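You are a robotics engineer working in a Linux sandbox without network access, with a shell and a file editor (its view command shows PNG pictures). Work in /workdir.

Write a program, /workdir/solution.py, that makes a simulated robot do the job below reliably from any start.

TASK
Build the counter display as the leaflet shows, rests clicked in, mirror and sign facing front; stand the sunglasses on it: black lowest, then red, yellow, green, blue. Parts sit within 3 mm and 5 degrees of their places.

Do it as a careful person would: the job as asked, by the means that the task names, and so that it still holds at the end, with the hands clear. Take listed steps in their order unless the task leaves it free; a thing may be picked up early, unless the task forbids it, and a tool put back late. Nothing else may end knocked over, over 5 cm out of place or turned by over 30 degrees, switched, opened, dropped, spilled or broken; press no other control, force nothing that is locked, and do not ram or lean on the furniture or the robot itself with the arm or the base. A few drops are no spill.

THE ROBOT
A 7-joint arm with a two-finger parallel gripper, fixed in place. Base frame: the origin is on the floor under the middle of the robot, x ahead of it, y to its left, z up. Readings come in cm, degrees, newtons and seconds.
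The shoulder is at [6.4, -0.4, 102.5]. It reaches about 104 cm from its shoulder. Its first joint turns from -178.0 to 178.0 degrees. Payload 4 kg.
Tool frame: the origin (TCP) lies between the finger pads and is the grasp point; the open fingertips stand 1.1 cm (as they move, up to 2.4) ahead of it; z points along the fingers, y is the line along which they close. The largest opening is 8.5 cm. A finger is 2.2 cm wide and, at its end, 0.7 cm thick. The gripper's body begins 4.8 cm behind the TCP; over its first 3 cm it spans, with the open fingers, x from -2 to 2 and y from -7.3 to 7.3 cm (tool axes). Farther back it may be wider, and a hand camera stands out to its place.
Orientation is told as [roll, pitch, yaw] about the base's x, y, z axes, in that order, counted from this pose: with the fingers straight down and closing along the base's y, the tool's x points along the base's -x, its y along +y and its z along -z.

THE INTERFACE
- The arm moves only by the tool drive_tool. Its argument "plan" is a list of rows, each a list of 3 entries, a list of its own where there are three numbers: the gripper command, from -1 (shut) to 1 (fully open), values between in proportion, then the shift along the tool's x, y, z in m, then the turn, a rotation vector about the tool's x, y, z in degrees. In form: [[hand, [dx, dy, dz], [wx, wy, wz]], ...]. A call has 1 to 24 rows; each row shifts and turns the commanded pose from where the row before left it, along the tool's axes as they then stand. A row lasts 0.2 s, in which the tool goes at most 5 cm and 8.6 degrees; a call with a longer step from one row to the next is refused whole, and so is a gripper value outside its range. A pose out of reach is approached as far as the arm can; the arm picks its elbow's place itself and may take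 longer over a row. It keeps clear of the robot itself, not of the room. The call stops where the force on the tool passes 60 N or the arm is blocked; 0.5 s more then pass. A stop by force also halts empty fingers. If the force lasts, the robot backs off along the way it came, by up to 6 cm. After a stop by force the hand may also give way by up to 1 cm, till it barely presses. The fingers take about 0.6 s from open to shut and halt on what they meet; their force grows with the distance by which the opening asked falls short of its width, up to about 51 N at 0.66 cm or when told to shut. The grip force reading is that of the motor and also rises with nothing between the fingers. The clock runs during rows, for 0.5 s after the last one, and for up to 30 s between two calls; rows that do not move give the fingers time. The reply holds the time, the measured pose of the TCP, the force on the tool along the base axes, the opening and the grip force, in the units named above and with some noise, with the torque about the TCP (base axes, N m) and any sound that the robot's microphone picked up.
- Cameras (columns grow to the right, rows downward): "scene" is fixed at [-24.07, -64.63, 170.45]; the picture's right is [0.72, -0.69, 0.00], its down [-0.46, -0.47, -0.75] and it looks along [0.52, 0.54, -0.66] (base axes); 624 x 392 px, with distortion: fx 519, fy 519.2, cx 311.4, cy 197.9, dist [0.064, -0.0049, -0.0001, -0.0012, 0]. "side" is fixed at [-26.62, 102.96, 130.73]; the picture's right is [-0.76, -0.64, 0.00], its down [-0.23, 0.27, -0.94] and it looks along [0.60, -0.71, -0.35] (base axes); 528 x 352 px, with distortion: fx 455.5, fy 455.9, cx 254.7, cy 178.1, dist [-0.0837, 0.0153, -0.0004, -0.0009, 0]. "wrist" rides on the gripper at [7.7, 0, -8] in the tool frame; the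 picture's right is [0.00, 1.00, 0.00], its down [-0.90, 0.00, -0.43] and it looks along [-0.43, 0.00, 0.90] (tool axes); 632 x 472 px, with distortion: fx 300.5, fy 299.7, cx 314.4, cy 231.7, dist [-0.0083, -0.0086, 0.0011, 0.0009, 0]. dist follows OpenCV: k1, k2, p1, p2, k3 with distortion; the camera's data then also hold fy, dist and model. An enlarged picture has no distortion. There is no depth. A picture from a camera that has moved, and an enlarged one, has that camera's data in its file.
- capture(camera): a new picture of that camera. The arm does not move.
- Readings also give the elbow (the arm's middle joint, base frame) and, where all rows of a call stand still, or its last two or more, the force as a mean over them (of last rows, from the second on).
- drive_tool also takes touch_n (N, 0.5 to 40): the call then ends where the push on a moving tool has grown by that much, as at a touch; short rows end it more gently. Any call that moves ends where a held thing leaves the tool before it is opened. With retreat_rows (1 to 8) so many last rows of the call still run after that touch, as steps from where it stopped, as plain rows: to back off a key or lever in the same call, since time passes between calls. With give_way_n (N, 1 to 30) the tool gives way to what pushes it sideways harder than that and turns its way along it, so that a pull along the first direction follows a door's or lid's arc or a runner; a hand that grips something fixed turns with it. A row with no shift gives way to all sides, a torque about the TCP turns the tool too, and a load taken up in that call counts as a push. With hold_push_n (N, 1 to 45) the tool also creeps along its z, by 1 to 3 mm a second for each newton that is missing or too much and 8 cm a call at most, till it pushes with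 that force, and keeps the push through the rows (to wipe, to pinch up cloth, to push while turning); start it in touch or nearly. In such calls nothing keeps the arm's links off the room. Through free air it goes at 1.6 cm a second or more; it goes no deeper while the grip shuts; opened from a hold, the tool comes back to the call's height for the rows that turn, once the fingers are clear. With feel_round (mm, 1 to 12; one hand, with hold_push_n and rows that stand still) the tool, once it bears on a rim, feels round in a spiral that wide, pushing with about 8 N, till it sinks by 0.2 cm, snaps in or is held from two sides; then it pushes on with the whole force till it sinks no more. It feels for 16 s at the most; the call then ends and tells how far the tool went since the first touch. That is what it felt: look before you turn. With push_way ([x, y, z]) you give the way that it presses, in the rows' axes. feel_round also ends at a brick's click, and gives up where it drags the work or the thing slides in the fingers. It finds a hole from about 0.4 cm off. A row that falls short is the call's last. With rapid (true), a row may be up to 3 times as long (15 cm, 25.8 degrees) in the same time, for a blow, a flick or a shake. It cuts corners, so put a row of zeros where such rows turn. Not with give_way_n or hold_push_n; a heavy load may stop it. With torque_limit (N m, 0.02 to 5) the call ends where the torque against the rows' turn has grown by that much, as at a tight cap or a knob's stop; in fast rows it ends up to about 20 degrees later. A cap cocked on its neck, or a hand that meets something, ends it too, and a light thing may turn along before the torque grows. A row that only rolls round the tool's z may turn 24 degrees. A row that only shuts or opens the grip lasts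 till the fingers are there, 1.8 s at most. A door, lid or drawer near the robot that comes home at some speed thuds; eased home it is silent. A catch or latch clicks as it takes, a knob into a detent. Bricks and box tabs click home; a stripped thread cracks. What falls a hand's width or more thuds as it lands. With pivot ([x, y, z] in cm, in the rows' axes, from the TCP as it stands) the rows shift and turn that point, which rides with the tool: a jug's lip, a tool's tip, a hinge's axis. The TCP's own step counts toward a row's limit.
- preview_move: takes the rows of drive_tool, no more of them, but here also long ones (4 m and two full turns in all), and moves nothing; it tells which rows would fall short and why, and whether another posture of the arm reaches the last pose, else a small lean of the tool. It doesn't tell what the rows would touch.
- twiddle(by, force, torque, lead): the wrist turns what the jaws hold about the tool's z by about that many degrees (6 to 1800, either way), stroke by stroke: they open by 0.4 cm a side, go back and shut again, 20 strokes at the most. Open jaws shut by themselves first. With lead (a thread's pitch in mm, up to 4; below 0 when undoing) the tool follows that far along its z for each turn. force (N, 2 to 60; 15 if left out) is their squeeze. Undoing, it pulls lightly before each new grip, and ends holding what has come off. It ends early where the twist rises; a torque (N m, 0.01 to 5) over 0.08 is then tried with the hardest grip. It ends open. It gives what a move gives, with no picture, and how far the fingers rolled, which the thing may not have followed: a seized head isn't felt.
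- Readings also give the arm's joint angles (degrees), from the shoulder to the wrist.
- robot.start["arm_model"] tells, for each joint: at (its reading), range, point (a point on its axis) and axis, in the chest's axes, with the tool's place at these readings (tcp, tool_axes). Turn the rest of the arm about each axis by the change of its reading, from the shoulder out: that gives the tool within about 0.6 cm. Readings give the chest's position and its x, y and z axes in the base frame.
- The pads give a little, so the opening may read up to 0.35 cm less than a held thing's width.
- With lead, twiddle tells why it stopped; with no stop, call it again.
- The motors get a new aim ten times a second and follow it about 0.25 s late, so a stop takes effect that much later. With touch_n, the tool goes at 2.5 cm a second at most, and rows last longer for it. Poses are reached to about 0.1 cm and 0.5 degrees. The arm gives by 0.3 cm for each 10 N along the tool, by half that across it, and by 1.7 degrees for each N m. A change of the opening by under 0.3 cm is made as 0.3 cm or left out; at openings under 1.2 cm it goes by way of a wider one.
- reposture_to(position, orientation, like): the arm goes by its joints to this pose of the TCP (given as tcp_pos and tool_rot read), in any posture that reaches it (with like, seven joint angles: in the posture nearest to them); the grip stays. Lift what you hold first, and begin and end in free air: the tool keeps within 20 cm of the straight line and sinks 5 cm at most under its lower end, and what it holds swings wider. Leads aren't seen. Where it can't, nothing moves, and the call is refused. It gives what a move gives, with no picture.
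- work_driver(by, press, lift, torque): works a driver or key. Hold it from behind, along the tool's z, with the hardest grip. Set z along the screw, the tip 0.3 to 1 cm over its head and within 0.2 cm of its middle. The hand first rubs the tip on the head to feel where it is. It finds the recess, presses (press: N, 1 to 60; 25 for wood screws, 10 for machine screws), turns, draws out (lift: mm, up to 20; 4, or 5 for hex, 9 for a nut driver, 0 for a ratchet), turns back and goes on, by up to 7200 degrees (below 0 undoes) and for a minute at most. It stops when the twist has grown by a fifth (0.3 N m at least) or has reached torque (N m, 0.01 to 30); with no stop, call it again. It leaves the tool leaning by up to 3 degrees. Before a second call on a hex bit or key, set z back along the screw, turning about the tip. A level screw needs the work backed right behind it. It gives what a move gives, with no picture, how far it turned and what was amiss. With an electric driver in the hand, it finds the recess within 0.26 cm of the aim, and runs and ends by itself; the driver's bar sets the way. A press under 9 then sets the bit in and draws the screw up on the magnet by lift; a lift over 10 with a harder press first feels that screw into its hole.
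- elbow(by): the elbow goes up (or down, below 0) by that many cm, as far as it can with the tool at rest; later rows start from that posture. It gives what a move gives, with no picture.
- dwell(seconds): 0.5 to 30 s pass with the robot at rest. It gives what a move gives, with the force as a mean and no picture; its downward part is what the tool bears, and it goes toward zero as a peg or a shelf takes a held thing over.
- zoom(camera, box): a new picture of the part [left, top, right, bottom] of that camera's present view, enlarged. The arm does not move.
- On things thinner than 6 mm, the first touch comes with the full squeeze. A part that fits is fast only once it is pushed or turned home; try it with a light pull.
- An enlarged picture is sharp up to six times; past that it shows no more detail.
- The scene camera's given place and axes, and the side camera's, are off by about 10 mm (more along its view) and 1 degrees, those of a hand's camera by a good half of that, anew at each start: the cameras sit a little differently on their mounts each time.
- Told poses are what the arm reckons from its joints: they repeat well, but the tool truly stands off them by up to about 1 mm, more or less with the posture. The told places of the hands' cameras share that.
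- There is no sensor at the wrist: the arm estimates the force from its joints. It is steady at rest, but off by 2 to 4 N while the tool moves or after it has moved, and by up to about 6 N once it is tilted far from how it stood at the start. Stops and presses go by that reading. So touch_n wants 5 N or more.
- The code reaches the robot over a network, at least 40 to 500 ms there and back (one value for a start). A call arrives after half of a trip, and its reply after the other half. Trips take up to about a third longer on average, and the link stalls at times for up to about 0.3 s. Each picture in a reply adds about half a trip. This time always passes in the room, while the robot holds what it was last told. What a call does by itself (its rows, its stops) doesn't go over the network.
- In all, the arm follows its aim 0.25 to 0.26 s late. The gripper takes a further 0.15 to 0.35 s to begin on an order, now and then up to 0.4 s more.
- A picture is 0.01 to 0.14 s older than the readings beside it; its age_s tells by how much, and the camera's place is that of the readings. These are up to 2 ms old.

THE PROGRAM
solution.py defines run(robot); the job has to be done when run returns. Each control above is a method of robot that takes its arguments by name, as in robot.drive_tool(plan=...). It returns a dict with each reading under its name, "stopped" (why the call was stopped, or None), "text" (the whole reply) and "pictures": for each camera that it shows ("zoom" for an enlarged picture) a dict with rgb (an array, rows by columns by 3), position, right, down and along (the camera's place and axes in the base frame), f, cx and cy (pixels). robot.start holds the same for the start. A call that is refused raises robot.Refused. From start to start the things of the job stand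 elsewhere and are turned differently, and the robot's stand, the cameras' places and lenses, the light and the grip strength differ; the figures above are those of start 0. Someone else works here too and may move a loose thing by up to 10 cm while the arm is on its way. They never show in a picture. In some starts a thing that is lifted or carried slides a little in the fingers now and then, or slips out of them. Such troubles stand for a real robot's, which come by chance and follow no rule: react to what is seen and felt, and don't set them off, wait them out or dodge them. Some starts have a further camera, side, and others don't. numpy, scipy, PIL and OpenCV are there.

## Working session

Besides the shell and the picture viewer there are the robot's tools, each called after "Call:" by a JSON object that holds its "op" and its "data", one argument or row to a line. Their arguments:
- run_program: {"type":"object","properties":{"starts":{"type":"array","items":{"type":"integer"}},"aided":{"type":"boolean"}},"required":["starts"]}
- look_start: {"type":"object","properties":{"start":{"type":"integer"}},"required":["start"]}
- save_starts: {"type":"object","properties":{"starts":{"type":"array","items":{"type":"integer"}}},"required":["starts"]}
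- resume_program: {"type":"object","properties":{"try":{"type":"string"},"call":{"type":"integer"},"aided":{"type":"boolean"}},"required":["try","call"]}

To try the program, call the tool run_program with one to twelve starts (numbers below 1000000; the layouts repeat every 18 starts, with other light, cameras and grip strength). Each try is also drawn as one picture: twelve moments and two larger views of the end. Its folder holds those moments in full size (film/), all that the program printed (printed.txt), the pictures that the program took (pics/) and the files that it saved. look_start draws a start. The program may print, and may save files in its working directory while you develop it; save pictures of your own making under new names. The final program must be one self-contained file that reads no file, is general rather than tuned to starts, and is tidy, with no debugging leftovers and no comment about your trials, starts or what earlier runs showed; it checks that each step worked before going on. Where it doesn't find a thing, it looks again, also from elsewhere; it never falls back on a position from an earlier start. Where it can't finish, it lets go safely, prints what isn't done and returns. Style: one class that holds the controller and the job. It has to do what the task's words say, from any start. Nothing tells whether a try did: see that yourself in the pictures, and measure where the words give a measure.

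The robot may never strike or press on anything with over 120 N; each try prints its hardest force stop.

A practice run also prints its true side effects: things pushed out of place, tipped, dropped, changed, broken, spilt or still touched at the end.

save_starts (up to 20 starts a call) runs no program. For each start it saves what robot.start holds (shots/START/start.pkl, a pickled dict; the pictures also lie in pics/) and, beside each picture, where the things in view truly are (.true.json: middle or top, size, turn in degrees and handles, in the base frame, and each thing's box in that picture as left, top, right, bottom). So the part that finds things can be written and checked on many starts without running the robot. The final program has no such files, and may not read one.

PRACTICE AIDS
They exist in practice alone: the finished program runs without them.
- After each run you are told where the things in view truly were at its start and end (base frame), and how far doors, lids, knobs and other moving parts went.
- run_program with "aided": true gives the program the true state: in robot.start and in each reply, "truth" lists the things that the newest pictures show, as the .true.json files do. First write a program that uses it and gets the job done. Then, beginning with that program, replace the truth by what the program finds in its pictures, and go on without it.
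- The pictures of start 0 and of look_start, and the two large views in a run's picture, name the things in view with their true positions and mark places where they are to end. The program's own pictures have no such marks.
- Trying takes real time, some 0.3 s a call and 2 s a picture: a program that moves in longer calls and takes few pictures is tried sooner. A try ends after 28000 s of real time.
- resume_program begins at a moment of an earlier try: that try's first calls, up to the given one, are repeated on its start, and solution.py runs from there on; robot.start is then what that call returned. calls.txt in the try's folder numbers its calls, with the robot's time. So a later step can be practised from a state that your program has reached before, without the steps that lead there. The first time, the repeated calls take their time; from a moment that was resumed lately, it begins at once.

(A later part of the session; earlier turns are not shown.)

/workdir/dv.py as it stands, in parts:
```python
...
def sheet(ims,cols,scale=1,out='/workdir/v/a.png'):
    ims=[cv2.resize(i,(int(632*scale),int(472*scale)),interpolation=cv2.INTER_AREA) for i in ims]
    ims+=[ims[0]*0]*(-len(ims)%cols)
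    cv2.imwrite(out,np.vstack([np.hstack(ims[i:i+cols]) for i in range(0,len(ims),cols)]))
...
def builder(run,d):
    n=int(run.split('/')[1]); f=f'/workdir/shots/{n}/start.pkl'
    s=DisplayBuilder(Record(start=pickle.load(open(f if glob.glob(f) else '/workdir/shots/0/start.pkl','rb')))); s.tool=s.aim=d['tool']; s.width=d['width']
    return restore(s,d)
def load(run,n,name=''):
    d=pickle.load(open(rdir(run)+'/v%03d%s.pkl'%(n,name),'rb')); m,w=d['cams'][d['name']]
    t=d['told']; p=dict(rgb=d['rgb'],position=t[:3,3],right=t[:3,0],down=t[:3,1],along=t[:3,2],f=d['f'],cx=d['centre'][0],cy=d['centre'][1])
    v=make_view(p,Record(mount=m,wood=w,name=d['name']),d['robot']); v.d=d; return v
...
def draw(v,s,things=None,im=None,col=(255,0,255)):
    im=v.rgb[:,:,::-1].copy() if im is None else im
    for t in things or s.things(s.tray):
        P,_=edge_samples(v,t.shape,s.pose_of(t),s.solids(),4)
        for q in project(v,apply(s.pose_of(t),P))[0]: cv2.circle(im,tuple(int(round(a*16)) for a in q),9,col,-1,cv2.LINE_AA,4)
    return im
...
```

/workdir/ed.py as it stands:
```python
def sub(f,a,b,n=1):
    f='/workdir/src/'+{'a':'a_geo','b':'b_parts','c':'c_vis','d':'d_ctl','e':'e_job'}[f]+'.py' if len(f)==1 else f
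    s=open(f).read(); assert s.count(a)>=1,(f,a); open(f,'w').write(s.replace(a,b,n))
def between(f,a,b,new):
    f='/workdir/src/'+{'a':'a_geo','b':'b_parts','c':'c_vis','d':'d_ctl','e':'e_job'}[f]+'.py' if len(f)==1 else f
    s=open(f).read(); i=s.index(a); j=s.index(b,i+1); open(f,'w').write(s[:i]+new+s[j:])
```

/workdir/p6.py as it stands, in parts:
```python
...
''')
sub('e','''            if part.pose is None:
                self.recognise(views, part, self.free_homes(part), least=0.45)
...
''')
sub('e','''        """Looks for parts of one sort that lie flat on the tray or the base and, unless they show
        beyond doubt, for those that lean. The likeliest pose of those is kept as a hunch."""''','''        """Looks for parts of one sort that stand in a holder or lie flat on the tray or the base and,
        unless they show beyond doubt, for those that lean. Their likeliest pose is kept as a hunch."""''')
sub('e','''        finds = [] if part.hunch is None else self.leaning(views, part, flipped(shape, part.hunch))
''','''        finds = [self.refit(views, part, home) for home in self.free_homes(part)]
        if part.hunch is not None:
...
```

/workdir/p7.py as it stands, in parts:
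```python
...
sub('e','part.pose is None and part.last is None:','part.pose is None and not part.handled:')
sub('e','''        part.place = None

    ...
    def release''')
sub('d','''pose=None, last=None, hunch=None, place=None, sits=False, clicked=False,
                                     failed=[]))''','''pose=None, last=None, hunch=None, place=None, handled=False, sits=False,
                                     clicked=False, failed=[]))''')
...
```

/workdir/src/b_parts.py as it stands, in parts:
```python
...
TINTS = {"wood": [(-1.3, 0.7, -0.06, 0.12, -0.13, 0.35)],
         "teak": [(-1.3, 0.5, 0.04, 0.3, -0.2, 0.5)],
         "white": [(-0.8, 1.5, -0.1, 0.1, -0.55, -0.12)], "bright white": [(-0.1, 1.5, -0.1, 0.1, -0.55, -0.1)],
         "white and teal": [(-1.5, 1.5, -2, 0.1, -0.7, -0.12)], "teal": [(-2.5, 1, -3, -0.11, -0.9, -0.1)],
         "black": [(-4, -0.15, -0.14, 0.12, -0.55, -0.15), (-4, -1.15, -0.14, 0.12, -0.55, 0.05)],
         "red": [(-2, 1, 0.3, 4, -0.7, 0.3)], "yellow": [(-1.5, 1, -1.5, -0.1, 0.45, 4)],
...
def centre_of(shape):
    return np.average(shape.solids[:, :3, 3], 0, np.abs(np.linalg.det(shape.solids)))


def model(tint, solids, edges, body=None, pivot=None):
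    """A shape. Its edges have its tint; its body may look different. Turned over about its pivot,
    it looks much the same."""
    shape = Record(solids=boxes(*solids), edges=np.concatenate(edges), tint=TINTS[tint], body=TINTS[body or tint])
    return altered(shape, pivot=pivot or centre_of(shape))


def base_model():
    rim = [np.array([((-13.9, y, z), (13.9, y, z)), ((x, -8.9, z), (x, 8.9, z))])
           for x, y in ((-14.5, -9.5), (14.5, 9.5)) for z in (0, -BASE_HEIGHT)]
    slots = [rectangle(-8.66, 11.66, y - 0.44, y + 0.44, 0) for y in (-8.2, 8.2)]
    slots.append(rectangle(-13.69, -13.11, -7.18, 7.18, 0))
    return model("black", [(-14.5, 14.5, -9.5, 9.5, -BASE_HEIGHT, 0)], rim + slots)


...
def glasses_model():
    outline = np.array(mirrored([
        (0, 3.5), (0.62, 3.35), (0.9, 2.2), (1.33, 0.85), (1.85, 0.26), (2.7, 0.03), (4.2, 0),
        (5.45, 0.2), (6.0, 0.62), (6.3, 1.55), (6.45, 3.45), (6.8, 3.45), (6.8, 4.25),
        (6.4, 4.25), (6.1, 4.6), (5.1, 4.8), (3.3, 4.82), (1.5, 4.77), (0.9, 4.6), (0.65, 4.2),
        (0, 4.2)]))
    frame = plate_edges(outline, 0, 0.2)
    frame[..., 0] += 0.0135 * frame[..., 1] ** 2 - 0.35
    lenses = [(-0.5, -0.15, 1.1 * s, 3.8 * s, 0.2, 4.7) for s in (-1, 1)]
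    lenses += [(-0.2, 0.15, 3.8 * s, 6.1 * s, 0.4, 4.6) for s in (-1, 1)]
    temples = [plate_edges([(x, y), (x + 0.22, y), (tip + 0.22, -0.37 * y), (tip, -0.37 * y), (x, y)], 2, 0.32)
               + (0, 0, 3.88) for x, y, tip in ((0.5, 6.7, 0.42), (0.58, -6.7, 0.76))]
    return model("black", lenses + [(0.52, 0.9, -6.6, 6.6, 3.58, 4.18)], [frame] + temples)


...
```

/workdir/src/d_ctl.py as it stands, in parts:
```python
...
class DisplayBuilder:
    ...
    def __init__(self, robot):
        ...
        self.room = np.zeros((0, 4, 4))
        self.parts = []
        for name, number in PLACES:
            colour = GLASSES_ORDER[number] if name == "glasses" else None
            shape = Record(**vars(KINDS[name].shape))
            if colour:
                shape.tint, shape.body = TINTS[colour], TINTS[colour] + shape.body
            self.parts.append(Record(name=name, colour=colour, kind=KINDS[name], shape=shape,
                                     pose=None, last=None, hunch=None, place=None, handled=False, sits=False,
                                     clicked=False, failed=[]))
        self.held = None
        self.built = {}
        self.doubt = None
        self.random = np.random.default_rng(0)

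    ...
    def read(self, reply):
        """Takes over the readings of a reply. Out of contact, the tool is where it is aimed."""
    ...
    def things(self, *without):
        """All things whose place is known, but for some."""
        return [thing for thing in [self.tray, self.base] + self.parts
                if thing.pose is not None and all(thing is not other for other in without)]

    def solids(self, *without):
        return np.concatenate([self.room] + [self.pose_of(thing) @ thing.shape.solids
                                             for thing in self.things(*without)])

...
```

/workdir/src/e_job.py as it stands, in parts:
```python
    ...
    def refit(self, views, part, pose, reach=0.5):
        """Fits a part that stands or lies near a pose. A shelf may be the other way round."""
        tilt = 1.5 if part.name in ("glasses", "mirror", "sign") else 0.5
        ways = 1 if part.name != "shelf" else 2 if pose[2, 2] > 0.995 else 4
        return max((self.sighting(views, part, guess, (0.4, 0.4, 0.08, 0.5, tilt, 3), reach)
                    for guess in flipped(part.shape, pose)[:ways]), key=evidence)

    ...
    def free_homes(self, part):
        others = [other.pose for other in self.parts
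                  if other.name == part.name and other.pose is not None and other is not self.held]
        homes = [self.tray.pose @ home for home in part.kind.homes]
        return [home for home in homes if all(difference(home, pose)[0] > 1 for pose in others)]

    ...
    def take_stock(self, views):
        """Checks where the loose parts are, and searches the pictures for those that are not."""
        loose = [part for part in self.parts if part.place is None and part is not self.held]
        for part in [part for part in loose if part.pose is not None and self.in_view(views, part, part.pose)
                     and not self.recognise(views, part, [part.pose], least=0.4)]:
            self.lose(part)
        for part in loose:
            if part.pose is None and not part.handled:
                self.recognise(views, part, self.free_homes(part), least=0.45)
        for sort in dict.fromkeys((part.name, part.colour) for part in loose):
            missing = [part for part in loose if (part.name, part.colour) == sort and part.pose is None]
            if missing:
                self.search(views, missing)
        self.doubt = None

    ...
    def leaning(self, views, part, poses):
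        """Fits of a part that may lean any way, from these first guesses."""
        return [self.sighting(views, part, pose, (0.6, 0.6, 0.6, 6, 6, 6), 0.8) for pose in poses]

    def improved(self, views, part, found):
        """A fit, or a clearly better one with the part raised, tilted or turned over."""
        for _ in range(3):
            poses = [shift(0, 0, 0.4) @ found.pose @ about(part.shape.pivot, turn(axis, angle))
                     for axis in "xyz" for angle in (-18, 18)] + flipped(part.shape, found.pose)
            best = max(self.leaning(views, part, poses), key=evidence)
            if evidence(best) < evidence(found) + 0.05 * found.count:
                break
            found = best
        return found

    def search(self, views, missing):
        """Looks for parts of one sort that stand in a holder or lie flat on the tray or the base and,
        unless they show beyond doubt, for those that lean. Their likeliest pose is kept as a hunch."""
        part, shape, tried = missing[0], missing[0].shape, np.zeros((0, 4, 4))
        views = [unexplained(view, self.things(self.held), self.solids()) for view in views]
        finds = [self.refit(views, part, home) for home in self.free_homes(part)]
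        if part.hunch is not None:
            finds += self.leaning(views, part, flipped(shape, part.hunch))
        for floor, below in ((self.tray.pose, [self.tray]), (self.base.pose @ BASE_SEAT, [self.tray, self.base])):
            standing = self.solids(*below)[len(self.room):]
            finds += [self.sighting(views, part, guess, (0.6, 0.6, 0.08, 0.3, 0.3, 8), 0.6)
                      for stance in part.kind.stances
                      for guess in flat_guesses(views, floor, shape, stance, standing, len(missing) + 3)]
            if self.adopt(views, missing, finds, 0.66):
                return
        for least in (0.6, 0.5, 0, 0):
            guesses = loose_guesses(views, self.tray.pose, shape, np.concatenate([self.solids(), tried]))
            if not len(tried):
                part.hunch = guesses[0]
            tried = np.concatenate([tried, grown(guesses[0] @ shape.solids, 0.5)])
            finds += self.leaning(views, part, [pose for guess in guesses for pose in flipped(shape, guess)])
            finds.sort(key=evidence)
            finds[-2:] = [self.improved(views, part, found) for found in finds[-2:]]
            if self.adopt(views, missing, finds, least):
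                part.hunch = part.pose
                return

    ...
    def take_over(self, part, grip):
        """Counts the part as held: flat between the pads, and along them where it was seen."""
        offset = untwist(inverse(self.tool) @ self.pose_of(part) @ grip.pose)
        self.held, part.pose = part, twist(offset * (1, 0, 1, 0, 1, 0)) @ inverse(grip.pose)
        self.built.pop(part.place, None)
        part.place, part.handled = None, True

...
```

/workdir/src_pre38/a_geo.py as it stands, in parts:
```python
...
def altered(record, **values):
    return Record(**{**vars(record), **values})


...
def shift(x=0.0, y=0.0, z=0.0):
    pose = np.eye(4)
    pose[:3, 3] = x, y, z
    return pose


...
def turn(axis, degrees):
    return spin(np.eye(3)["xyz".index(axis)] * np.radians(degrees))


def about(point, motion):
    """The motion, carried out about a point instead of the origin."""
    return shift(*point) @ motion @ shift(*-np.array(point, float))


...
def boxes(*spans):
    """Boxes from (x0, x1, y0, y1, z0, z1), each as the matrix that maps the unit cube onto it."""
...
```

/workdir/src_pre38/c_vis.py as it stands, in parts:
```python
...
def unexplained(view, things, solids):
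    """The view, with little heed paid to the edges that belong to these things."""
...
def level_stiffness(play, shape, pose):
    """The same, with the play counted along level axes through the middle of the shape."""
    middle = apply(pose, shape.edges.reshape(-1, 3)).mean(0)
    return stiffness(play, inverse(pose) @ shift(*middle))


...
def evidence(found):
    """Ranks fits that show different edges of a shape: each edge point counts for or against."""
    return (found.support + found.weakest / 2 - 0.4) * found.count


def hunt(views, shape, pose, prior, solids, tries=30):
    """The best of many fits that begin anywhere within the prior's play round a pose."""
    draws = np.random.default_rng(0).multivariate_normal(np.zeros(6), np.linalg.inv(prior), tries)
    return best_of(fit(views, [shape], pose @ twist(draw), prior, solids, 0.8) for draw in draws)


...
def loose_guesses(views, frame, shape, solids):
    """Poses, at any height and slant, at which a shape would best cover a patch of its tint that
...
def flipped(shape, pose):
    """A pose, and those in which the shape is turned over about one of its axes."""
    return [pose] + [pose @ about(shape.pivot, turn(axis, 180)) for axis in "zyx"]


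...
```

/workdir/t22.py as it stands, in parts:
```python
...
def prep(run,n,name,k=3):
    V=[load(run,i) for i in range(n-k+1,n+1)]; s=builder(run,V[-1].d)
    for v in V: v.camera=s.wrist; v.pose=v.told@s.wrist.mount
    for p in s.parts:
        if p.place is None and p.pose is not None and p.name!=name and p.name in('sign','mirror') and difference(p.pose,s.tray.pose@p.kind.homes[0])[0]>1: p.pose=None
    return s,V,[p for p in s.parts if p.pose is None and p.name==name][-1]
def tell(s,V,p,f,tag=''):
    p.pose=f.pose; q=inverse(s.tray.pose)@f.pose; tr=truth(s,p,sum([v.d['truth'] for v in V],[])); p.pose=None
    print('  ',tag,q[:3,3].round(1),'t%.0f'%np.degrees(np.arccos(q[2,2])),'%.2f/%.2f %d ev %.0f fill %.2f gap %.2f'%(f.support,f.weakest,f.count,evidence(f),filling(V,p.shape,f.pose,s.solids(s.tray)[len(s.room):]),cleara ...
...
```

Call:
{"op": "resume_program", "data": {
  "try": "037_start0",
  "call": 714,
  "aided": true
}}

```text
start 0: the program ran to its end; ended at 1673 s after 100 calls; force stops 0; side effects: none; picture: runs/041_start0/film.png
truly, at the start (base frame, cm): stepped side middle [50.1, 21.2, 84.3], turned -90.0 degrees; stepped side middle [50.1, -6.2, 84.3], turned -90.0 degrees; display shelf middle [34.8, 35.5, 75.6], turned -90.0 degrees; black display sunglasses middle [53.1, -17.7, 77.3], turned -90.0 degrees; display shelf middle [40.8, 35.5, 75.6], turned -90.0 degrees; red display sunglasses middle [35.1, -17.7, 77.3], turned -90.0 degrees; display shelf middle [46.8, 35.5, 75.6], turned -90.0 degrees; yellow display sunglasses middle [59.1, -17.7, 77.3], turned -90.0 degrees; display shelf middle [52.8, 35.5, 75.6], turned -90.0 degrees; green display sunglasses middle [41.1, -17.7, 77.3], turned -90.0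 degrees; display shelf middle [58.8, 35.5, 75.6], turned -90.0 degrees; blue display sunglasses middle [47.1, -17.7, 77.3], turned -90.0 degrees; display mirror middle [64.8, -21.0, 80.5], turned -90.0 degrees; name sign middle [64.8, 35.5, 76.7], turned -90.0 degrees; nose rest middle [35.3, -30.5, 77.6], turned -90.0 degrees; nose rest middle [41.3, -30.5, 77.6], turned -90.0 degrees
truly, at the end (base frame, cm): stepped side middle [51.2, 15.6, 84.7], turned -90.0 degrees; stepped side middle [51.2, -0.8, 84.7], turned -90.0 degrees; display shelf middle [50.2, 7.4, 84.4], turned -90.0 degrees; black display sunglasses middle [40.2, 7.3, 81.4], turned -90.0 degrees; display shelf middle [40.7, 7.4, 78.8], turned -90.0 degrees; red display sunglasses middle [45.0, 7.4, 84.2], turned -89.0 degrees; display shelf middle [45.5, 7.4, 81.6], turned -90.0 degrees; yellow display sunglasses middle [52.3, 2.7, 86.9], turned -88.0 degrees; display shelf middle [55.1, 7.4, 87.2], turned -90.0 degrees; green display sunglasses middle [41.2, -17.7, 77.3], turned -90.0 degrees; display shelf middle [59.8, 7.4, 90.0], turned -90.0 degrees; blue display sunglasses middle [47.2, -17.7, 77.3], turned -90.0 degrees; display mirror middle [62.1, 9.6, 85.9], turned -180.0 degrees; name sign middle [46.1, 25.0, 77.5], turned -84.0 degrees; nose rest middle [40.6, 7.4, 80.8], turned -90.0 degrees; nose rest middle [45.4, 7.4, 83.6], turned -90.0 degrees
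False
notes lost glasses t1215 | lost glasses t1309 | nomove glasses 2 t1382 | lost glasses t1413 | nomove glasses 2 t1449 | lost glasses t1509 | nomove glasses 2 t1545 | lost glasses t1605 real 803
```

```bash
cd /workdir && cut -c1-200 runs/041_start0/log.txt | grep -v "far \|^   v\|TRAY\|STOCK" | head -50
```

```text
  search glasses yellow  v3 38s None  hunch[0.63 -0.43 9.36 | 20.0 -40.8 154.5]
  stock glasses yellow None 
  search glasses yellow close v6 37s None  hunch[-0.52 -2.57 10.99 | 13.1 -63.5 164.7]
  search glasses yellow  v12 90s None  hunch[0.06 0.17 10.18 | 17.1 -55.7 155.3]
  stock glasses yellow None 
  search glasses yellow close v15 51s None  hunch[-0.74 -4.05 10.84 | 92.5 -63.0 81.7]
   disp True 0.65 1723 [-0.06 -0.14 -0.00 | 0.0 0.0 -0.0]
   seated True 0.60/0.41 403 [0.14 0.02 0.06 | 0.4 1.2 -0.5] TRUE[-0.28 -0.12 -0.13] y-90 t4
   seated True 0.66/0.53 423 [0.14 -0.08 0.05 | -1.1 0.8 0.8] TRUE[-0.27 -0.03 -0.12] y-89 t4
NO MOVE ('glasses', 2)
  search glasses yellow  v24 61s None  hunch[-0.00 -2.40 10.16 | 9.3 -65.9 168.6]
  stock glasses yellow None 
  search glasses yellow close v27 58s None  hunch[-0.77 -4.70 11.81 | 99.8 -70.7 73.5]
NO MOVE ('glasses', 2)
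  search glasses yellow  v33 55s None  hunch[-0.68 -1.61 11.85 | 95.4 -60.4 73.8]
  stock glasses yellow None 
  search glasses yellow close v36 55s None  hunch[-0.86 -4.92 11.23 | 77.1 -70.5 97.7]
NO MOVE ('glasses', 2)
  search glasses yellow  v42 49s None  hunch[-1.51 -3.70 13.79 | -122.1 -78.0 -50.7]
  stock glasses yellow None 
  search glasses yellow close v45 42s None  hunch[-0.85 -4.92 11.97 | 103.2 -70.8 72.1]
```

```bash
cd /workdir && export OMP_NUM_THREADS=1 && cat > t25.py <<'EOF'
exec(open('/workdir/t22.py').read().split("def dbg")[0])
s,V,p=prep('041/0',27,'glasses')
T=[t for t in sum([v.d['truth'] for v in V],[]) if 'yellow' in t['name']][0]; print(T)
U=[unexplained(v,s.things(),s.solids()) for v in V]
G=loose_guesses(U,s.tray.pose,p.shape,s.solids())
F=[]
for g in G:
    tell(s,V,p,Record(pose=g,support=0,weakest=0,count=0),'guess')
    f=max(s.leaning(U,p,flipped(p.shape,g)),key=evidence); tell(s,V,p,f,'  fit'); f=s.improved(U,p,f); tell(s,V,p,f,'  imp'); F.append(f)
p.pose=max(F,key=evidence).pose
sheet([draw(v,s,[p]) for v in V],3,.8)
EOF
python t25.py
```

```text
{'name': 'yellow display sunglasses', 'centre': [52.3, 2.7, 86.9], 'size': [13.6, 1.1, 4.8], 'yaw': -88.0, 'tilt': 16, 'foot_top_z': [84.4, 89.4]}
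   guess [-0.7 -4.7 11.7] t93 0.00/0.00 0 ev -0 fill 0.50 gap -0.80 TRUE[0.3  0.05 0.09] y-88 t16
     fit [-0.8 -4.7 12.1] t97 0.34/0.18 778 ev 25 fill 0.51 gap -1.04 TRUE[ 0.38 -0.02 -0.04] y-88 t16
     imp [-0.8 -4.7 12.1] t97 0.34/0.18 778 ev 25 fill 0.51 gap -1.04 TRUE[ 0.38 -0.02 -0.04] y-88 t16
   guess [-0.7 -5.2 11.1] t74 0.00/0.00 0 ev -0 fill 0.53 gap -0.91 TRUE[ 0.38  0.36 -0.07] y-88 t16
     fit [-0.6 -5.  11. ] t75 0.31/0.18 912 ev 1 fill 0.53 gap -0.95 TRUE[0.28 0.11 0.1 ] y-88 t16
     imp [-0.5 -5.1 10.9] t79 0.40/0.17 810 ev 73 fill 0.56 gap -1.00 TRUE[0.17 0.18 0.32] y-88 t16
```

View /workdir/v/a.png

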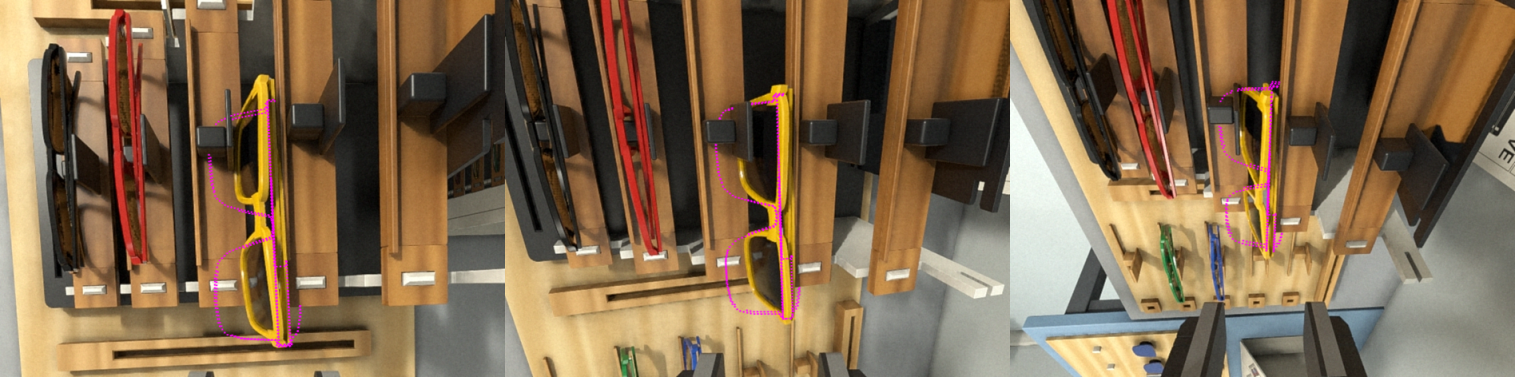

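```bash
cd /workdir && export OMP_NUM_THREADS=1 && cat > p8.py <<'EOF'
from ed import *
between('b','def model','def base_model','''def model(tint, solids, edges, body=None, pivot=None, spine=None):
    """A shape. Its edges have its tint; its body may look different. Turned over about its pivot,
    it looks much the same; its most striking line runs through the spine along y."""
    shape = Record(solids=boxes(*solids), edges=np.concatenate(edges), tint=TINTS[tint], body=TINTS[body or tint])
    return altered(shape, pivot=pivot or centre_of(shape), spine=spine or centre_of(shape))


''')
sub('b','[frame] + temples)','[frame] + temples, spine=(0.2, 0, 4.1))')
between('e','    def improved','    def search','''    def improved(self, views, part, found):
        """A fit, or a clearly better one with the part raised, tilted, rolled or turned over."""
        shape = part.shape
        for _ in range(3):
            ways = flipped(shape, found.pose)
            poses = [shift(0, 0, 0.4) @ found.pose @ about(shape.pivot, turn(axis, angle))
                     for axis in "xyz" for angle in (-18, 18)]
            poses += [pose @ about(shape.spine, turn("y", angle)) for pose in ways[:2] for angle in (-80, -45, 45, 80)]
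            best = max(self.leaning(views, part, poses + ways), key=evidence)
            if evidence(best) < evidence(found) + 0.05 * found.count:
                break
            found = best
        return found

''')
EOF
python p8.py; python t25.py; time python t21.py glasses rest
```

```text
{'name': 'yellow display sunglasses', 'centre': [52.3, 2.7, 86.9], 'size': [13.6, 1.1, 4.8], 'yaw': -88.0, 'tilt': 16, 'foot_top_z': [84.4, 89.4]}
   guess [-0.7 -4.7 11.7] t93 0.00/0.00 0 ev -0 fill 0.50 gap -0.80 TRUE[0.3  0.05 0.09] y-88 t16
     fit [-0.8 -4.7 12.1] t97 0.34/0.18 778 ev 25 fill 0.51 gap -1.04 TRUE[ 0.38 -0.02 -0.04] y-88 t16
     imp [ 2.4 -5.8  7.7] t18 0.41/0.23 688 ev 85 fill 0.78 gap -1.34 TRUE[-0.85  0.51  1.88] y-88 t16
   guess [-0.7 -5.2 11.1] t74 0.00/0.00 0 ev -0 fill 0.53 gap -0.91 TRUE[ 0.38  0.36 -0.07] y-88 t16
     fit [-0.6 -5.  11. ] t75 0.31/0.18 912 ev 1 fill 0.53 gap -0.95 TRUE[0.28 0.11 0.1 ] y-88 t16
     imp [ 1.6 -5.4  8.2] t26 0.42/0.27 692 ev 104 fill 0.68 gap -1.07 TRUE[-0.51  0.31  1.47] y-88 t16
037/0 175 glasses 44s [-15.3 -25.8   0.8] t6 0.66/0.43 TRUE[-0.29 -0.03 -0.19] y-90 t7
037/0 183 glasses 34s none
037/3 103 glasses 21s [-13.2 -15.3   1.2] t78 0.66/0.59 TRUE[-0.07 -0.    0.18] y-119 t76
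037/3 165 glasses 42s none
037/12 123 glasses 82s none
037/12 131 glasses 28s [-10.1 -14.5   1.8] t92 0.64/0.61 TRUE[-0.04 -0.17  0.15] y-160 t90
029/3 86 glasses 37s [  9.3 -25.3   1.2] t97 0.59/0.51 TRUE[-0.02  0.02 -0.21] y-95 t100
037/0 116 rest 16s [ -2.5 -37.3   2.4] t108 0.72/0.65 
037/0 136 rest 5s [-2.1 29.   1. ] t90 0.79/0.71 
037/3 53 rest 17s [-11.6 -31.5   1. ] t88 0.69/0.56 TRUE[-0.03 -0.06 -0.04] y-38 t90
037/12 72 rest 17s [-11.2 -11.7   0.9] t58 0.67/0.54 TRUE[-0.05 -0.13 -0.02] y-56 t59
real	2m54.693s
user	5m32.710s
sys	0m3.604s
```

```bash
cd /workdir && export OMP_NUM_THREADS=1 && cat > t26.py <<'EOF'
exec(open('/workdir/t22.py').read().split("def dbg")[0])
for c in (('037/12',123,'glasses'),('037/0',175,'glasses'),('037/12',131,'glasses'),('040/12',12,'sign'),('037/12',113,'mirror')):
    try:
        V=[load(c[0],i) for i in range(c[1]-2,c[1]+1)]; s=builder(c[0],V[-1].d)
        for v in V: v.camera=s.wrist; v.pose=v.told@s.wrist.mount
        p=([p for p in s.parts if p.pose is None and p.name==c[2]] or [p for p in s.parts if p.name==c[2]])[-1]; p.pose=None
        U=[unexplained(v,s.things(),s.solids()) for v in V]
        print(c,p.colour)
        for h in s.free_homes(p): tell(s,V,p,s.refit(V,p,h),'plain'); tell(s,V,p,s.refit(U,p,h),'unexp')
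    except Exception as e: print(c,e)
EOF
python t26.py; grep -A8 "DROP c477" runs/037_start12/log.txt | cut -c1-120
```

```text
('037/12', 123, 'glasses') black
   plain [  2.7 -25.2   0.1] t4 0.53/0.23 720 ev 176 fill 0.39 gap -0.12 TRUE[-0.25 -0.49 -0.01] y-91 t4
   unexp [  2.7 -25.2   0. ] t4 0.47/0.19 720 ev 118 fill 0.39 gap -0.09 TRUE[-0.26 -0.5  -0.  ] y-91 t4
('037/0', 175, 'glasses') red
   plain [-15.2 -25.3   0.1] t5 0.56/0.33 722 ev 236 fill 0.75 gap -0.04 TRUE[-0.36 -0.46  0.44] y-90 t7
   unexp [-15.2 -25.3   0.1] t5 0.50/0.30 725 ev 176 fill 0.75 gap -0.03 TRUE[-0.37 -0.46  0.45] y-90 t7
   plain [  2.7 -25.2   0. ] t4 0.03/0.03 405 ev -142 fill 0.00 gap -0.03 TRUE[-18.23  -0.57   0.56] y-90 t7
   unexp [  2.7 -25.2  -0. ] t4 0.02/0.02 408 ev -150 fill 0.00 gap -0.05 TRUE[-18.21  -0.59   0.56] y-90 t7
('037/12', 131, 'glasses') red
   plain [-15.2 -25.3  -0. ] t4 0.46/0.35 22 ev 5 fill 0.83 gap 0.02 TRUE[ 5.59  8.39 -0.76] y-160 t90
   unexp [-15.2 -25.3  -0. ] t4 0.46/0.35 22 ev 5 fill 0.83 gap 0.02 TRUE[ 5.59  8.39 -0.76] y-160 t90
   plain [  2.7 -25.2  -0. ] t4 0.01/0.00 77 ev -30 fill 0.00 gap -0.06 TRUE[-12.31   8.24  -0.76] y-160 t90
   unexp [  2.7 -25.2  -0. ] t4 0.01/0.00 77 ev -30 fill 0.00 gap -0.07 TRUE[-12.3    8.24  -0.76] y-160 t90
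('040/12', 12, 'sign') None
   plain [14.7 28.   0.1] t0 0.52/0.18 164 ev 34 fill 0.39 gap -0.89 TRUE[-20.8  -10.62  -0.81] y-83 t89
   unexp [14.7 28.   0.1] t0 0.51/0.14 164 ev 30 fill 0.39 gap -0.89 TRUE[-20.8  -10.58  -0.81] y-83 t89
('037/12', 113, 'mirror') None
   plain [ 14.6 -28.4   0.1] t0 0.76/0.43 273 ev 156 fill 0.50 gap -1.22 TRUE[-0.08 -0.16  0.07] y-90 t0
   unexp [ 14.6 -28.4   0.1] t0 0.73/0.39 273 ev 143 fill 0.50 gap -1.22 TRUE[-0.08 -0.16  0.07] y-90 t0
DROP c477 mirror 0 row 1 of 14 [14.60 -28.53 14.51 | 0.2 -0.2 -0.2] w 0.0
   v113 t949 c481 q [-31  56  21  28 -34 103 -53] w 3.0
   v114 t952 c483 q [-14  19  30 112 -54  37 -10] w 3.0
   v115 t957 c486 q [ 10  37  21  76  10  62 -86] w 3.0
  stock not rest False 0.35/0.32 41 [-0.00 -0.06 0.03 | 0.0 -0.0 -0.0] TRUE[-1.1  -0.75  0.77] y-57 t59
STOCK True 3 v115
  stock rest  [-8.55 -12.23 3.88 | 178.5 -53.0 80.5] TRUE[-1.66 -0.1  -1.  ] y-57 t59
  stock mirror  [14.55 -28.47 0.20 | -0.0 -0.5 -0.1] TRUE[-0.05 -0.1  -0.07] y-90 t0
MOVE t957 c486 mirror 0 from [14.55 -28.47 0.20 | -0.0 -0.5 -0.1] grip 0.3 [ 0.   -3.   10.25] dir [ 0.  0. -1.] cam [-0
```

```bash
cd /workdir && export OMP_NUM_THREADS=1 && cat > p9.py <<'EOF'
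from ed import *
sub('e','part.pose is None and not part.handled:','part.pose is None:')
sub('e','part.place, part.handled = None, True','part.place = None')
sub('d','''place=None, handled=False, sits=False,
                                     clicked=False, failed=[]))''','''place=None, sits=False, clicked=False,
                                     failed=[]))''')
sub('e','''        """Looks for parts of one sort that stand in a holder or lie flat on the tray or the base and,
        unless they show beyond doubt, for those that lean. Their likeliest pose is kept as a hunch."""''','''        """Looks for parts of one sort that lie flat on the tray or the base and, unless they show
        beyond doubt, for those that lean. The likeliest pose of those is kept as a hunch."""''')
sub('e','''        finds = [self.refit(views, part, home) for home in self.free_homes(part)]
        if part.hunch is not None:
            finds += self.leaning(views, part, flipped(shape, part.hunch))
''','''        finds = [] if part.hunch is None else self.leaning(views, part, flipped(shape, part.hunch))
''')
EOF
python p9.py; cat > t25.py <<'EOF'
exec(open('/workdir/t22.py').read().split("def dbg")[0])
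def job(c):
    s,V,p=prep(*c)
    U=[unexplained(v,s.things(),s.solids()) for v in V]
    G=loose_guesses(U,s.tray.pose,p.shape,s.solids()); print(c)
    F=s.leaning(U,p,[q for g in G for q in flipped(p.shape,g)]); F.sort(key=evidence)
    for f in F[-2:]:
        tell(s,V,p,f,'  fit'); t=time.time(); f=s.improved(U,p,f); tell(s,V,p,f,'  imp %.0fs'%(time.time()-t)); t=time.time()
        h=hunt(U,p.shape,f.pose,level_stiffness((1,1,1,12,12,12),p.shape,f.pose),s.solids(p)); tell(s,V,p,h,'  hunt %.0fs'%(time.time()-t))
        h=s.improved(U,p,h); tell(s,V,p,h,'  imp')
import multiprocessing as mp
with mp.Pool(2) as P: P.map(job,[('041/0',n,'glasses') for n in (6,27)],1)
EOF
python t25.py
```

```text
('041/0', 27, 'glasses')
     fit [-0.6 -5.  11. ] t75 0.31/0.18 912 ev 1 fill 0.53 gap -0.95 TRUE[0.28 0.11 0.1 ] y-88 t16
     imp 7s [ 1.6 -5.4  8.2] t26 0.42/0.27 692 ev 104 fill 0.68 gap -1.07 TRUE[-0.51  0.31  1.47] y-88 t16
     hunt 3s [ 2.3 -5.2  7.6] t19 0.39/0.25 529 ev 63 fill 0.81 gap -1.01 TRUE[-0.92  0.31  1.99] y-88 t16
     imp [ 2.5 -5.3  7.8] t14 0.44/0.23 650 ev 102 fill 0.80 gap -1.03 TRUE[-0.89  0.35  1.67] y-88 t16
     fit [-0.8 -4.7 12.1] t97 0.34/0.18 778 ev 25 fill 0.51 gap -1.04 TRUE[ 0.38 -0.02 -0.04] y-88 t16
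     imp 8s [ 2.4 -5.8  7.7] t18 0.41/0.23 688 ev 85 fill 0.78 gap -1.34 TRUE[-0.85  0.51  1.88] y-88 t16
     hunt 3s [ 3.8 -6.1  7. ] t14 0.35/0.28 174 ev 15 fill 0.82 gap -1.84 TRUE[-2.14  0.89  2.49] y-88 t16
     imp [ 1.6 -5.5  8. ] t28 0.41/0.22 670 ev 81 fill 0.67 gap -1.11 TRUE[-0.51  0.35  1.66] y-88 t16
('041/0', 6, 'glasses')
     fit [-0.5 -1.4  6.7] t70 0.32/0.10 618 ev -19 fill 0.84 gap -0.36 TRUE[ 0.33 -3.28  4.16] y-88 t16
     imp 3s [-0.5 -1.4  6.7] t70 0.32/0.10 618 ev -19 fill 0.84 gap -0.36 TRUE[ 0.33 -3.28  4.16] y-88 t16
     hunt 3s [-0.9 -0.6  6.5] t91 0.37/0.11 616 ev 16 fill 0.79 gap -0.21 TRUE[ 0.46 -4.21  5.33] y-88 t16
     imp [-0.9 -0.6  6.5] t91 0.37/0.11 616 ev 16 fill 0.79 gap -0.21 TRUE[ 0.46 -4.21  5.33] y-88 t16
     fit [-1.1 -4.1 10.8] t81 0.34/0.09 945 ev -13 fill 0.59 gap -1.04 TRUE[ 0.82 -0.98  0.57] y-88 t16
     imp 4s [-1.1 -4.1 10.8] t81 0.34/0.09 945 ev -13 fill 0.59 gap -1.04 TRUE[ 0.82 -0.98  0.57] y-88 t16
     hunt 4s [-0.5 -4.8 10.6] t49 0.26/0.23 910 ev -20 fill 0.60 gap -0.87 TRUE[ 0.85 -0.21 -0.41] y-88 t16
     imp [-0.5 -4.8 10.6] t49 0.26/0.23 910 ev -20 fill 0.60 gap -0.87 TRUE[ 0.85 -0.21 -0.41] y-88 t16
```

```bash
cd /workdir && ls && wc -l src/*.py && cat build.sh && cat devhook.py | head -120
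```

```text
build.sh
calls.py
devhook.py
dims1.py
dims2.py
dims3.py
dropruns.txt
drops.py
dv.py
e1.py
e2.py
ed.py
fitlib.py
g0.py
hs.py
lg.sh
lib0.py
lib1.py
mk.sh
mont.py
p1.py
p2.py
p3.py
p4.py
p5.py
p6.py
p7.py
p8.py
p9.py
par1.json
par2.json
par3.json
pics
pl.py
resume.py
runs
sh.py
shots
sil.py
solution.py
solution_036.py
src
src_017
src_029
src_034
src_036
src_pre38
st.py
start0
t.py
t1.py
t10.py
t11.py
t12.py
t13.py
t14.py
t15.py
t16.py
t17.py
t18.py
t19.py
t2.py
t20.py
t21.py
t22.py
t23.py
t24.py
t25.py
t26.py
t3.py
t4.py
t5.py
t6.py
t7.py
t8.py
t9.py
tab.py
tn.py
topng.py
v
xm.py
   181 src/a_geo.py
   327 src/b_parts.py
   419 src/c_vis.py
   279 src/d_ctl.py
   856 src/e_job.py
  2062 total
#!/bin/bash
cd /workdir; cat src/a_geo.py src/b_parts.py src/c_vis.py src/d_ctl.py src/e_job.py "$@" > solution.py; python3 -c "import solution"


import pickle, time, traceback, warnings
warnings.simplefilter("ignore")
np.set_printoptions(precision=2,suppress=True,linewidth=170)
def S(f): return '%.2f/%.2f'%(f.support,f.weakest)
def P6(T): return '[%.2f %.2f %.2f | %.1f %.1f %.1f]'%(*T[:3,3],*Rotation.from_matrix(T[:3,:3]).as_euler('xyz',degrees=True))
LOG=open('log.txt','w'); CALLS=open('moves.txt','w')
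def log(*a): print(*a,file=LOG,flush=True)
_fit=fit; LAST=[]
def fit(*a,**k):
    r=_fit(*a,**k); LAST.append(r); del LAST[:-40]; return r
_best=best_of; BEST=[0]
def best_of(F): BEST[0]=_best(F); return BEST[0]
class Spy:
    def __init__(s,robot): s.r=robot; s.truth=robot.start.get('truth') or []; s.n=0
    def __getattr__(s,k):
        f=getattr(s.r,k)
        if k in('start','Refused'): return f
        def g(**a):
            s.n+=1; r=f(**a)
            if k!='zoom': print(s.n,k[:6],len(a.get('plan',[])),*[x for x in a if x!='plan'],'t%.1f'%r['t'],r['tcp_pos'],r['tool_rot'],'F',r['force'],'w',r['width'],(r.get('stopped') or '')[:50],file=CALLS,flush=True)
            if k=='zoom' and a['camera']=='wrist': s.truth=r.get('truth') or []
            return r
        return g
class Dev(DisplayBuilder):
    n=0; notes=[]
    def __init__(s,robot): super().__init__(Spy(robot))
    def rel(s,T): return P6(inverse(s.tray.pose)@T)
    def note(s,*a): Dev.notes.append(' '.join(map(str,a))+' t%.0f'%s.last['t'])
    def tr(s,p):
        if p.pose is None: return ''
        e=p.shape.edges.reshape(-1,3); c=apply(s.pose_of(p),(e.min(0)+e.max(0))/2)
        T=[t for t in s.robot.truth if p.name in t['name'] and (p.colour or '') in t['name']]
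        if not T: return ''
        t=min(T,key=lambda t:np.linalg.norm(t['centre']-c))
        if p.name=='rest' and np.linalg.norm(t['centre']-c)>2: return ''
        return 'TRUE%s y%.0f t%d'%((t['centre']-c).round(2),t['yaw'],t['tilt'])
    def state(s): return dict(tray=s.tray.pose,base=s.base.pose,room=s.room,opening=s.opening,tool=s.tool,width=s.width,cams={c.name:(c.mount,c.wood) for c in [s.wrist,*s.cameras.values()]},
        parts=[(p.name,p.colour,None if p.pose is None else s.pose_of(p),p.place,p is s.held) for p in s.parts],clicked=[p.clicked for p in s.parts])
    def look(s,*a,**k):
        v=super().look(*a,**k); w=v.camera is s.wrist; Dev.n+=w
        pickle.dump(dict(rgb=v.rgb,told=v.told,f=v.f,centre=v.centre,robot=v.robot,name=v.camera.name,truth=s.robot.truth,call=s.robot.n,**s.state()),open('v%03d%s.pkl'%(Dev.n,'' if w else v.camera.name),'wb'))
        if w: log('   v%d t%.0f c%d'%(Dev.n,s.last['t'],s.robot.n),'q',s.joints.round().astype(int),'w',s.width)
        return v
    def read(s,r):
        super().read(r); s.last=r
        if (r.get('stopped') and 'as was asked' not in r['stopped']) or s.fell_short or 'heard' in r.get('text',''): log('   ! t%.1f'%r['t'],r['tcp_pos'],r['force'],'w',r['width'],[l[:75] for l in r['text'].split('\n') if l.startswith(('stopp','out','heard','fel'))])
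        if 'left the tool' in (r.get('stopped') or '') and getattr(s,'held',None): s.note('SLIP',s.held.name)
        if 'thud' in r.get('text',''): s.note('thud')
    def set_up_camera(s,c):
        r=super().set_up_camera(c); log('camera',c.name,r,'%.2f %d'%(LAST[-1].support,LAST[-1].count),P6(c.mount),c.wood); return r
    def steadied(s,v,play,*a):
        p=v.pose; r=super().steadied(v,play,*a)
        if play[0]<.5: log('   far',v.camera.name,'%.2f %d'%(r.support,r.count),(inverse(p)@v.pose)[:3,3])
        return r
    def survey(s):
        r=super().survey(); log('tray',P6(s.tray.pose),'base',s.rel(s.base.pose),'mount',P6(s.wrist.mount),'wood',s.wrist.wood,r); return r
    def take_stock(s,views):
        old=[p.pose for p in s.parts]; super().take_stock(views); r=all(p.pose is not None for p in s.parts); log('STOCK',r,len(views),'v%d'%Dev.n)
        for p,o in zip(s.parts,old):
            if p.place is None and (o is None or p.pose is None or max(np.divide(difference(o,p.pose),(.6,5)))>1): log('  stock',p.name,p.colour or '',None if p.pose is None else s.rel(p.pose),s.tr(p))
        if not r: s.note('lost',*[p.name for p in s.parts if p.pose is None])
        return r
    def choose(s,place):
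        t=time.time(); m=super().choose(place); pickle.dump(dict(call=s.robot.n,**s.state()),open('s_%.0f.pkl'%s.last['t'],'wb'))
        if m: log('MOVE t%.0f c%d'%(s.last['t'],s.robot.n),*place,'from',s.rel(m.part.pose),'grip',m.grip.width,m.grip.contact,'dir',m.grip.pose[:3,2],'cam',m.grip.pose[:3,0].round(),'tilts',m.pick_tilt,m.place_tilt,'cost %.1f'%m.cost,'' if m.place else 'stage '+s.rel(m.stage))
        else: log('NO MOVE',place); s.note('nomove',*place)
        return m
    def refit(s,*a):
        s.rf=super().refit(*a); return s.rf
    def recognise(s,views,part,poses,*a,**k):
        s.rf=None; r=super().recognise(views,part,poses,*a,**k)
        if len(poses)==1 and (len(views)<3 or not r): log('   seen' if len(views)<3 else '  stock not',part.name,r,S(s.rf),s.rf.count,P6(inverse(poses[0])@s.rf.pose),s.tr(part))
        return r
    def pick(s,m):
        r=super().pick(m); log('   picked',r,'w',s.width,'F',s.force)
        if not r: s.note('nopick',m.part.name)
        return r
    def track_held(s,v):
        a=s.held.pose; del LAST[:]; r=super().track_held(v); log('   held',r,S(LAST[0]),S(LAST[1]),LAST[0].count,'HUNT '+S(BEST[0]) if len(LAST)>2 else '',P6(inverse(a)@s.held.pose),s.tr(s.held)); return r
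    def track_group(s,V,members):
        a=members[0].pose; r=super().track_group(V,members); f=LAST[-1]
        log('   disp' if members[0] is s.base else '   TRAY',r,'%.2f %d'%(f.support,f.count),P6(inverse(a)@members[0].pose)); return r
    def search(s,V,missing):
        M=list(missing); close=M[0].hunch is not None; t=time.time(); super().search(V,missing)
        for p in M: log('  search',p.name,p.colour or '','close' if close else '','v%d'%Dev.n,'%.0fs'%(time.time()-t),None if p.pose is None else s.rel(p.pose),s.tr(p),'' if p.hunch is None else 'hunch'+s.rel(p.hunch))
    def lower(s,m,*a):
        r,f=super().lower(m,*a); log('   lowered left %.2f'%s.height_left(m),'F',s.force-f,'lat',(s.tool-s.carry_pose(m,0))[:2,3])
        if not r: s.note('retry',m.part.name)
        return r,f
    def thread(s,m):
        r,f=super().thread(m); log('   threaded',r,'left %.2f'%s.height_left(m),'F',s.force-f,'lat',(s.tool-s.carry_pose(m,0))[:2,3])
        if not r: s.note('retry',m.part.name)
        return r,f
    def wipe(s,way,steps,e):
        n=s.robot.n; r=super().wipe(way,steps,e); log('   wipe','xy'[int(abs(way[1])>.5)],r,'calls',n,s.robot.n); return r
    def press(s,free,limit):
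        z=s.tool[2,3]; r=super().press(free,limit); log('   press',r,'F',s.force-free,'dz %.2f'%(s.tool[2,3]-z))
        if not r: s.note('noclick')
        return r
    def seated(s,place,views,*a):
        r=super().seated(place,views,*a); f=BEST[0]
        log('   seated',r,S(f),f.count,P6(inverse(s.seat(place))@f.pose),s.tr(s.built[place]))
        if not r: s.note('unseated',*place,r)
        return r
DisplayBuilder=Dev; _run=run
def run(robot):
    t=time.time()
    if 'arm_model' in robot.start: pickle.dump(robot.start,open('start.pkl','wb'))
    try: _run(robot)
    except Exception: log(traceback.format_exc()); print(traceback.format_exc()[-300:])
    print('notes'," | ".join(Dev.notes[:40]),'real %.0f'%(time.time()-t))
```

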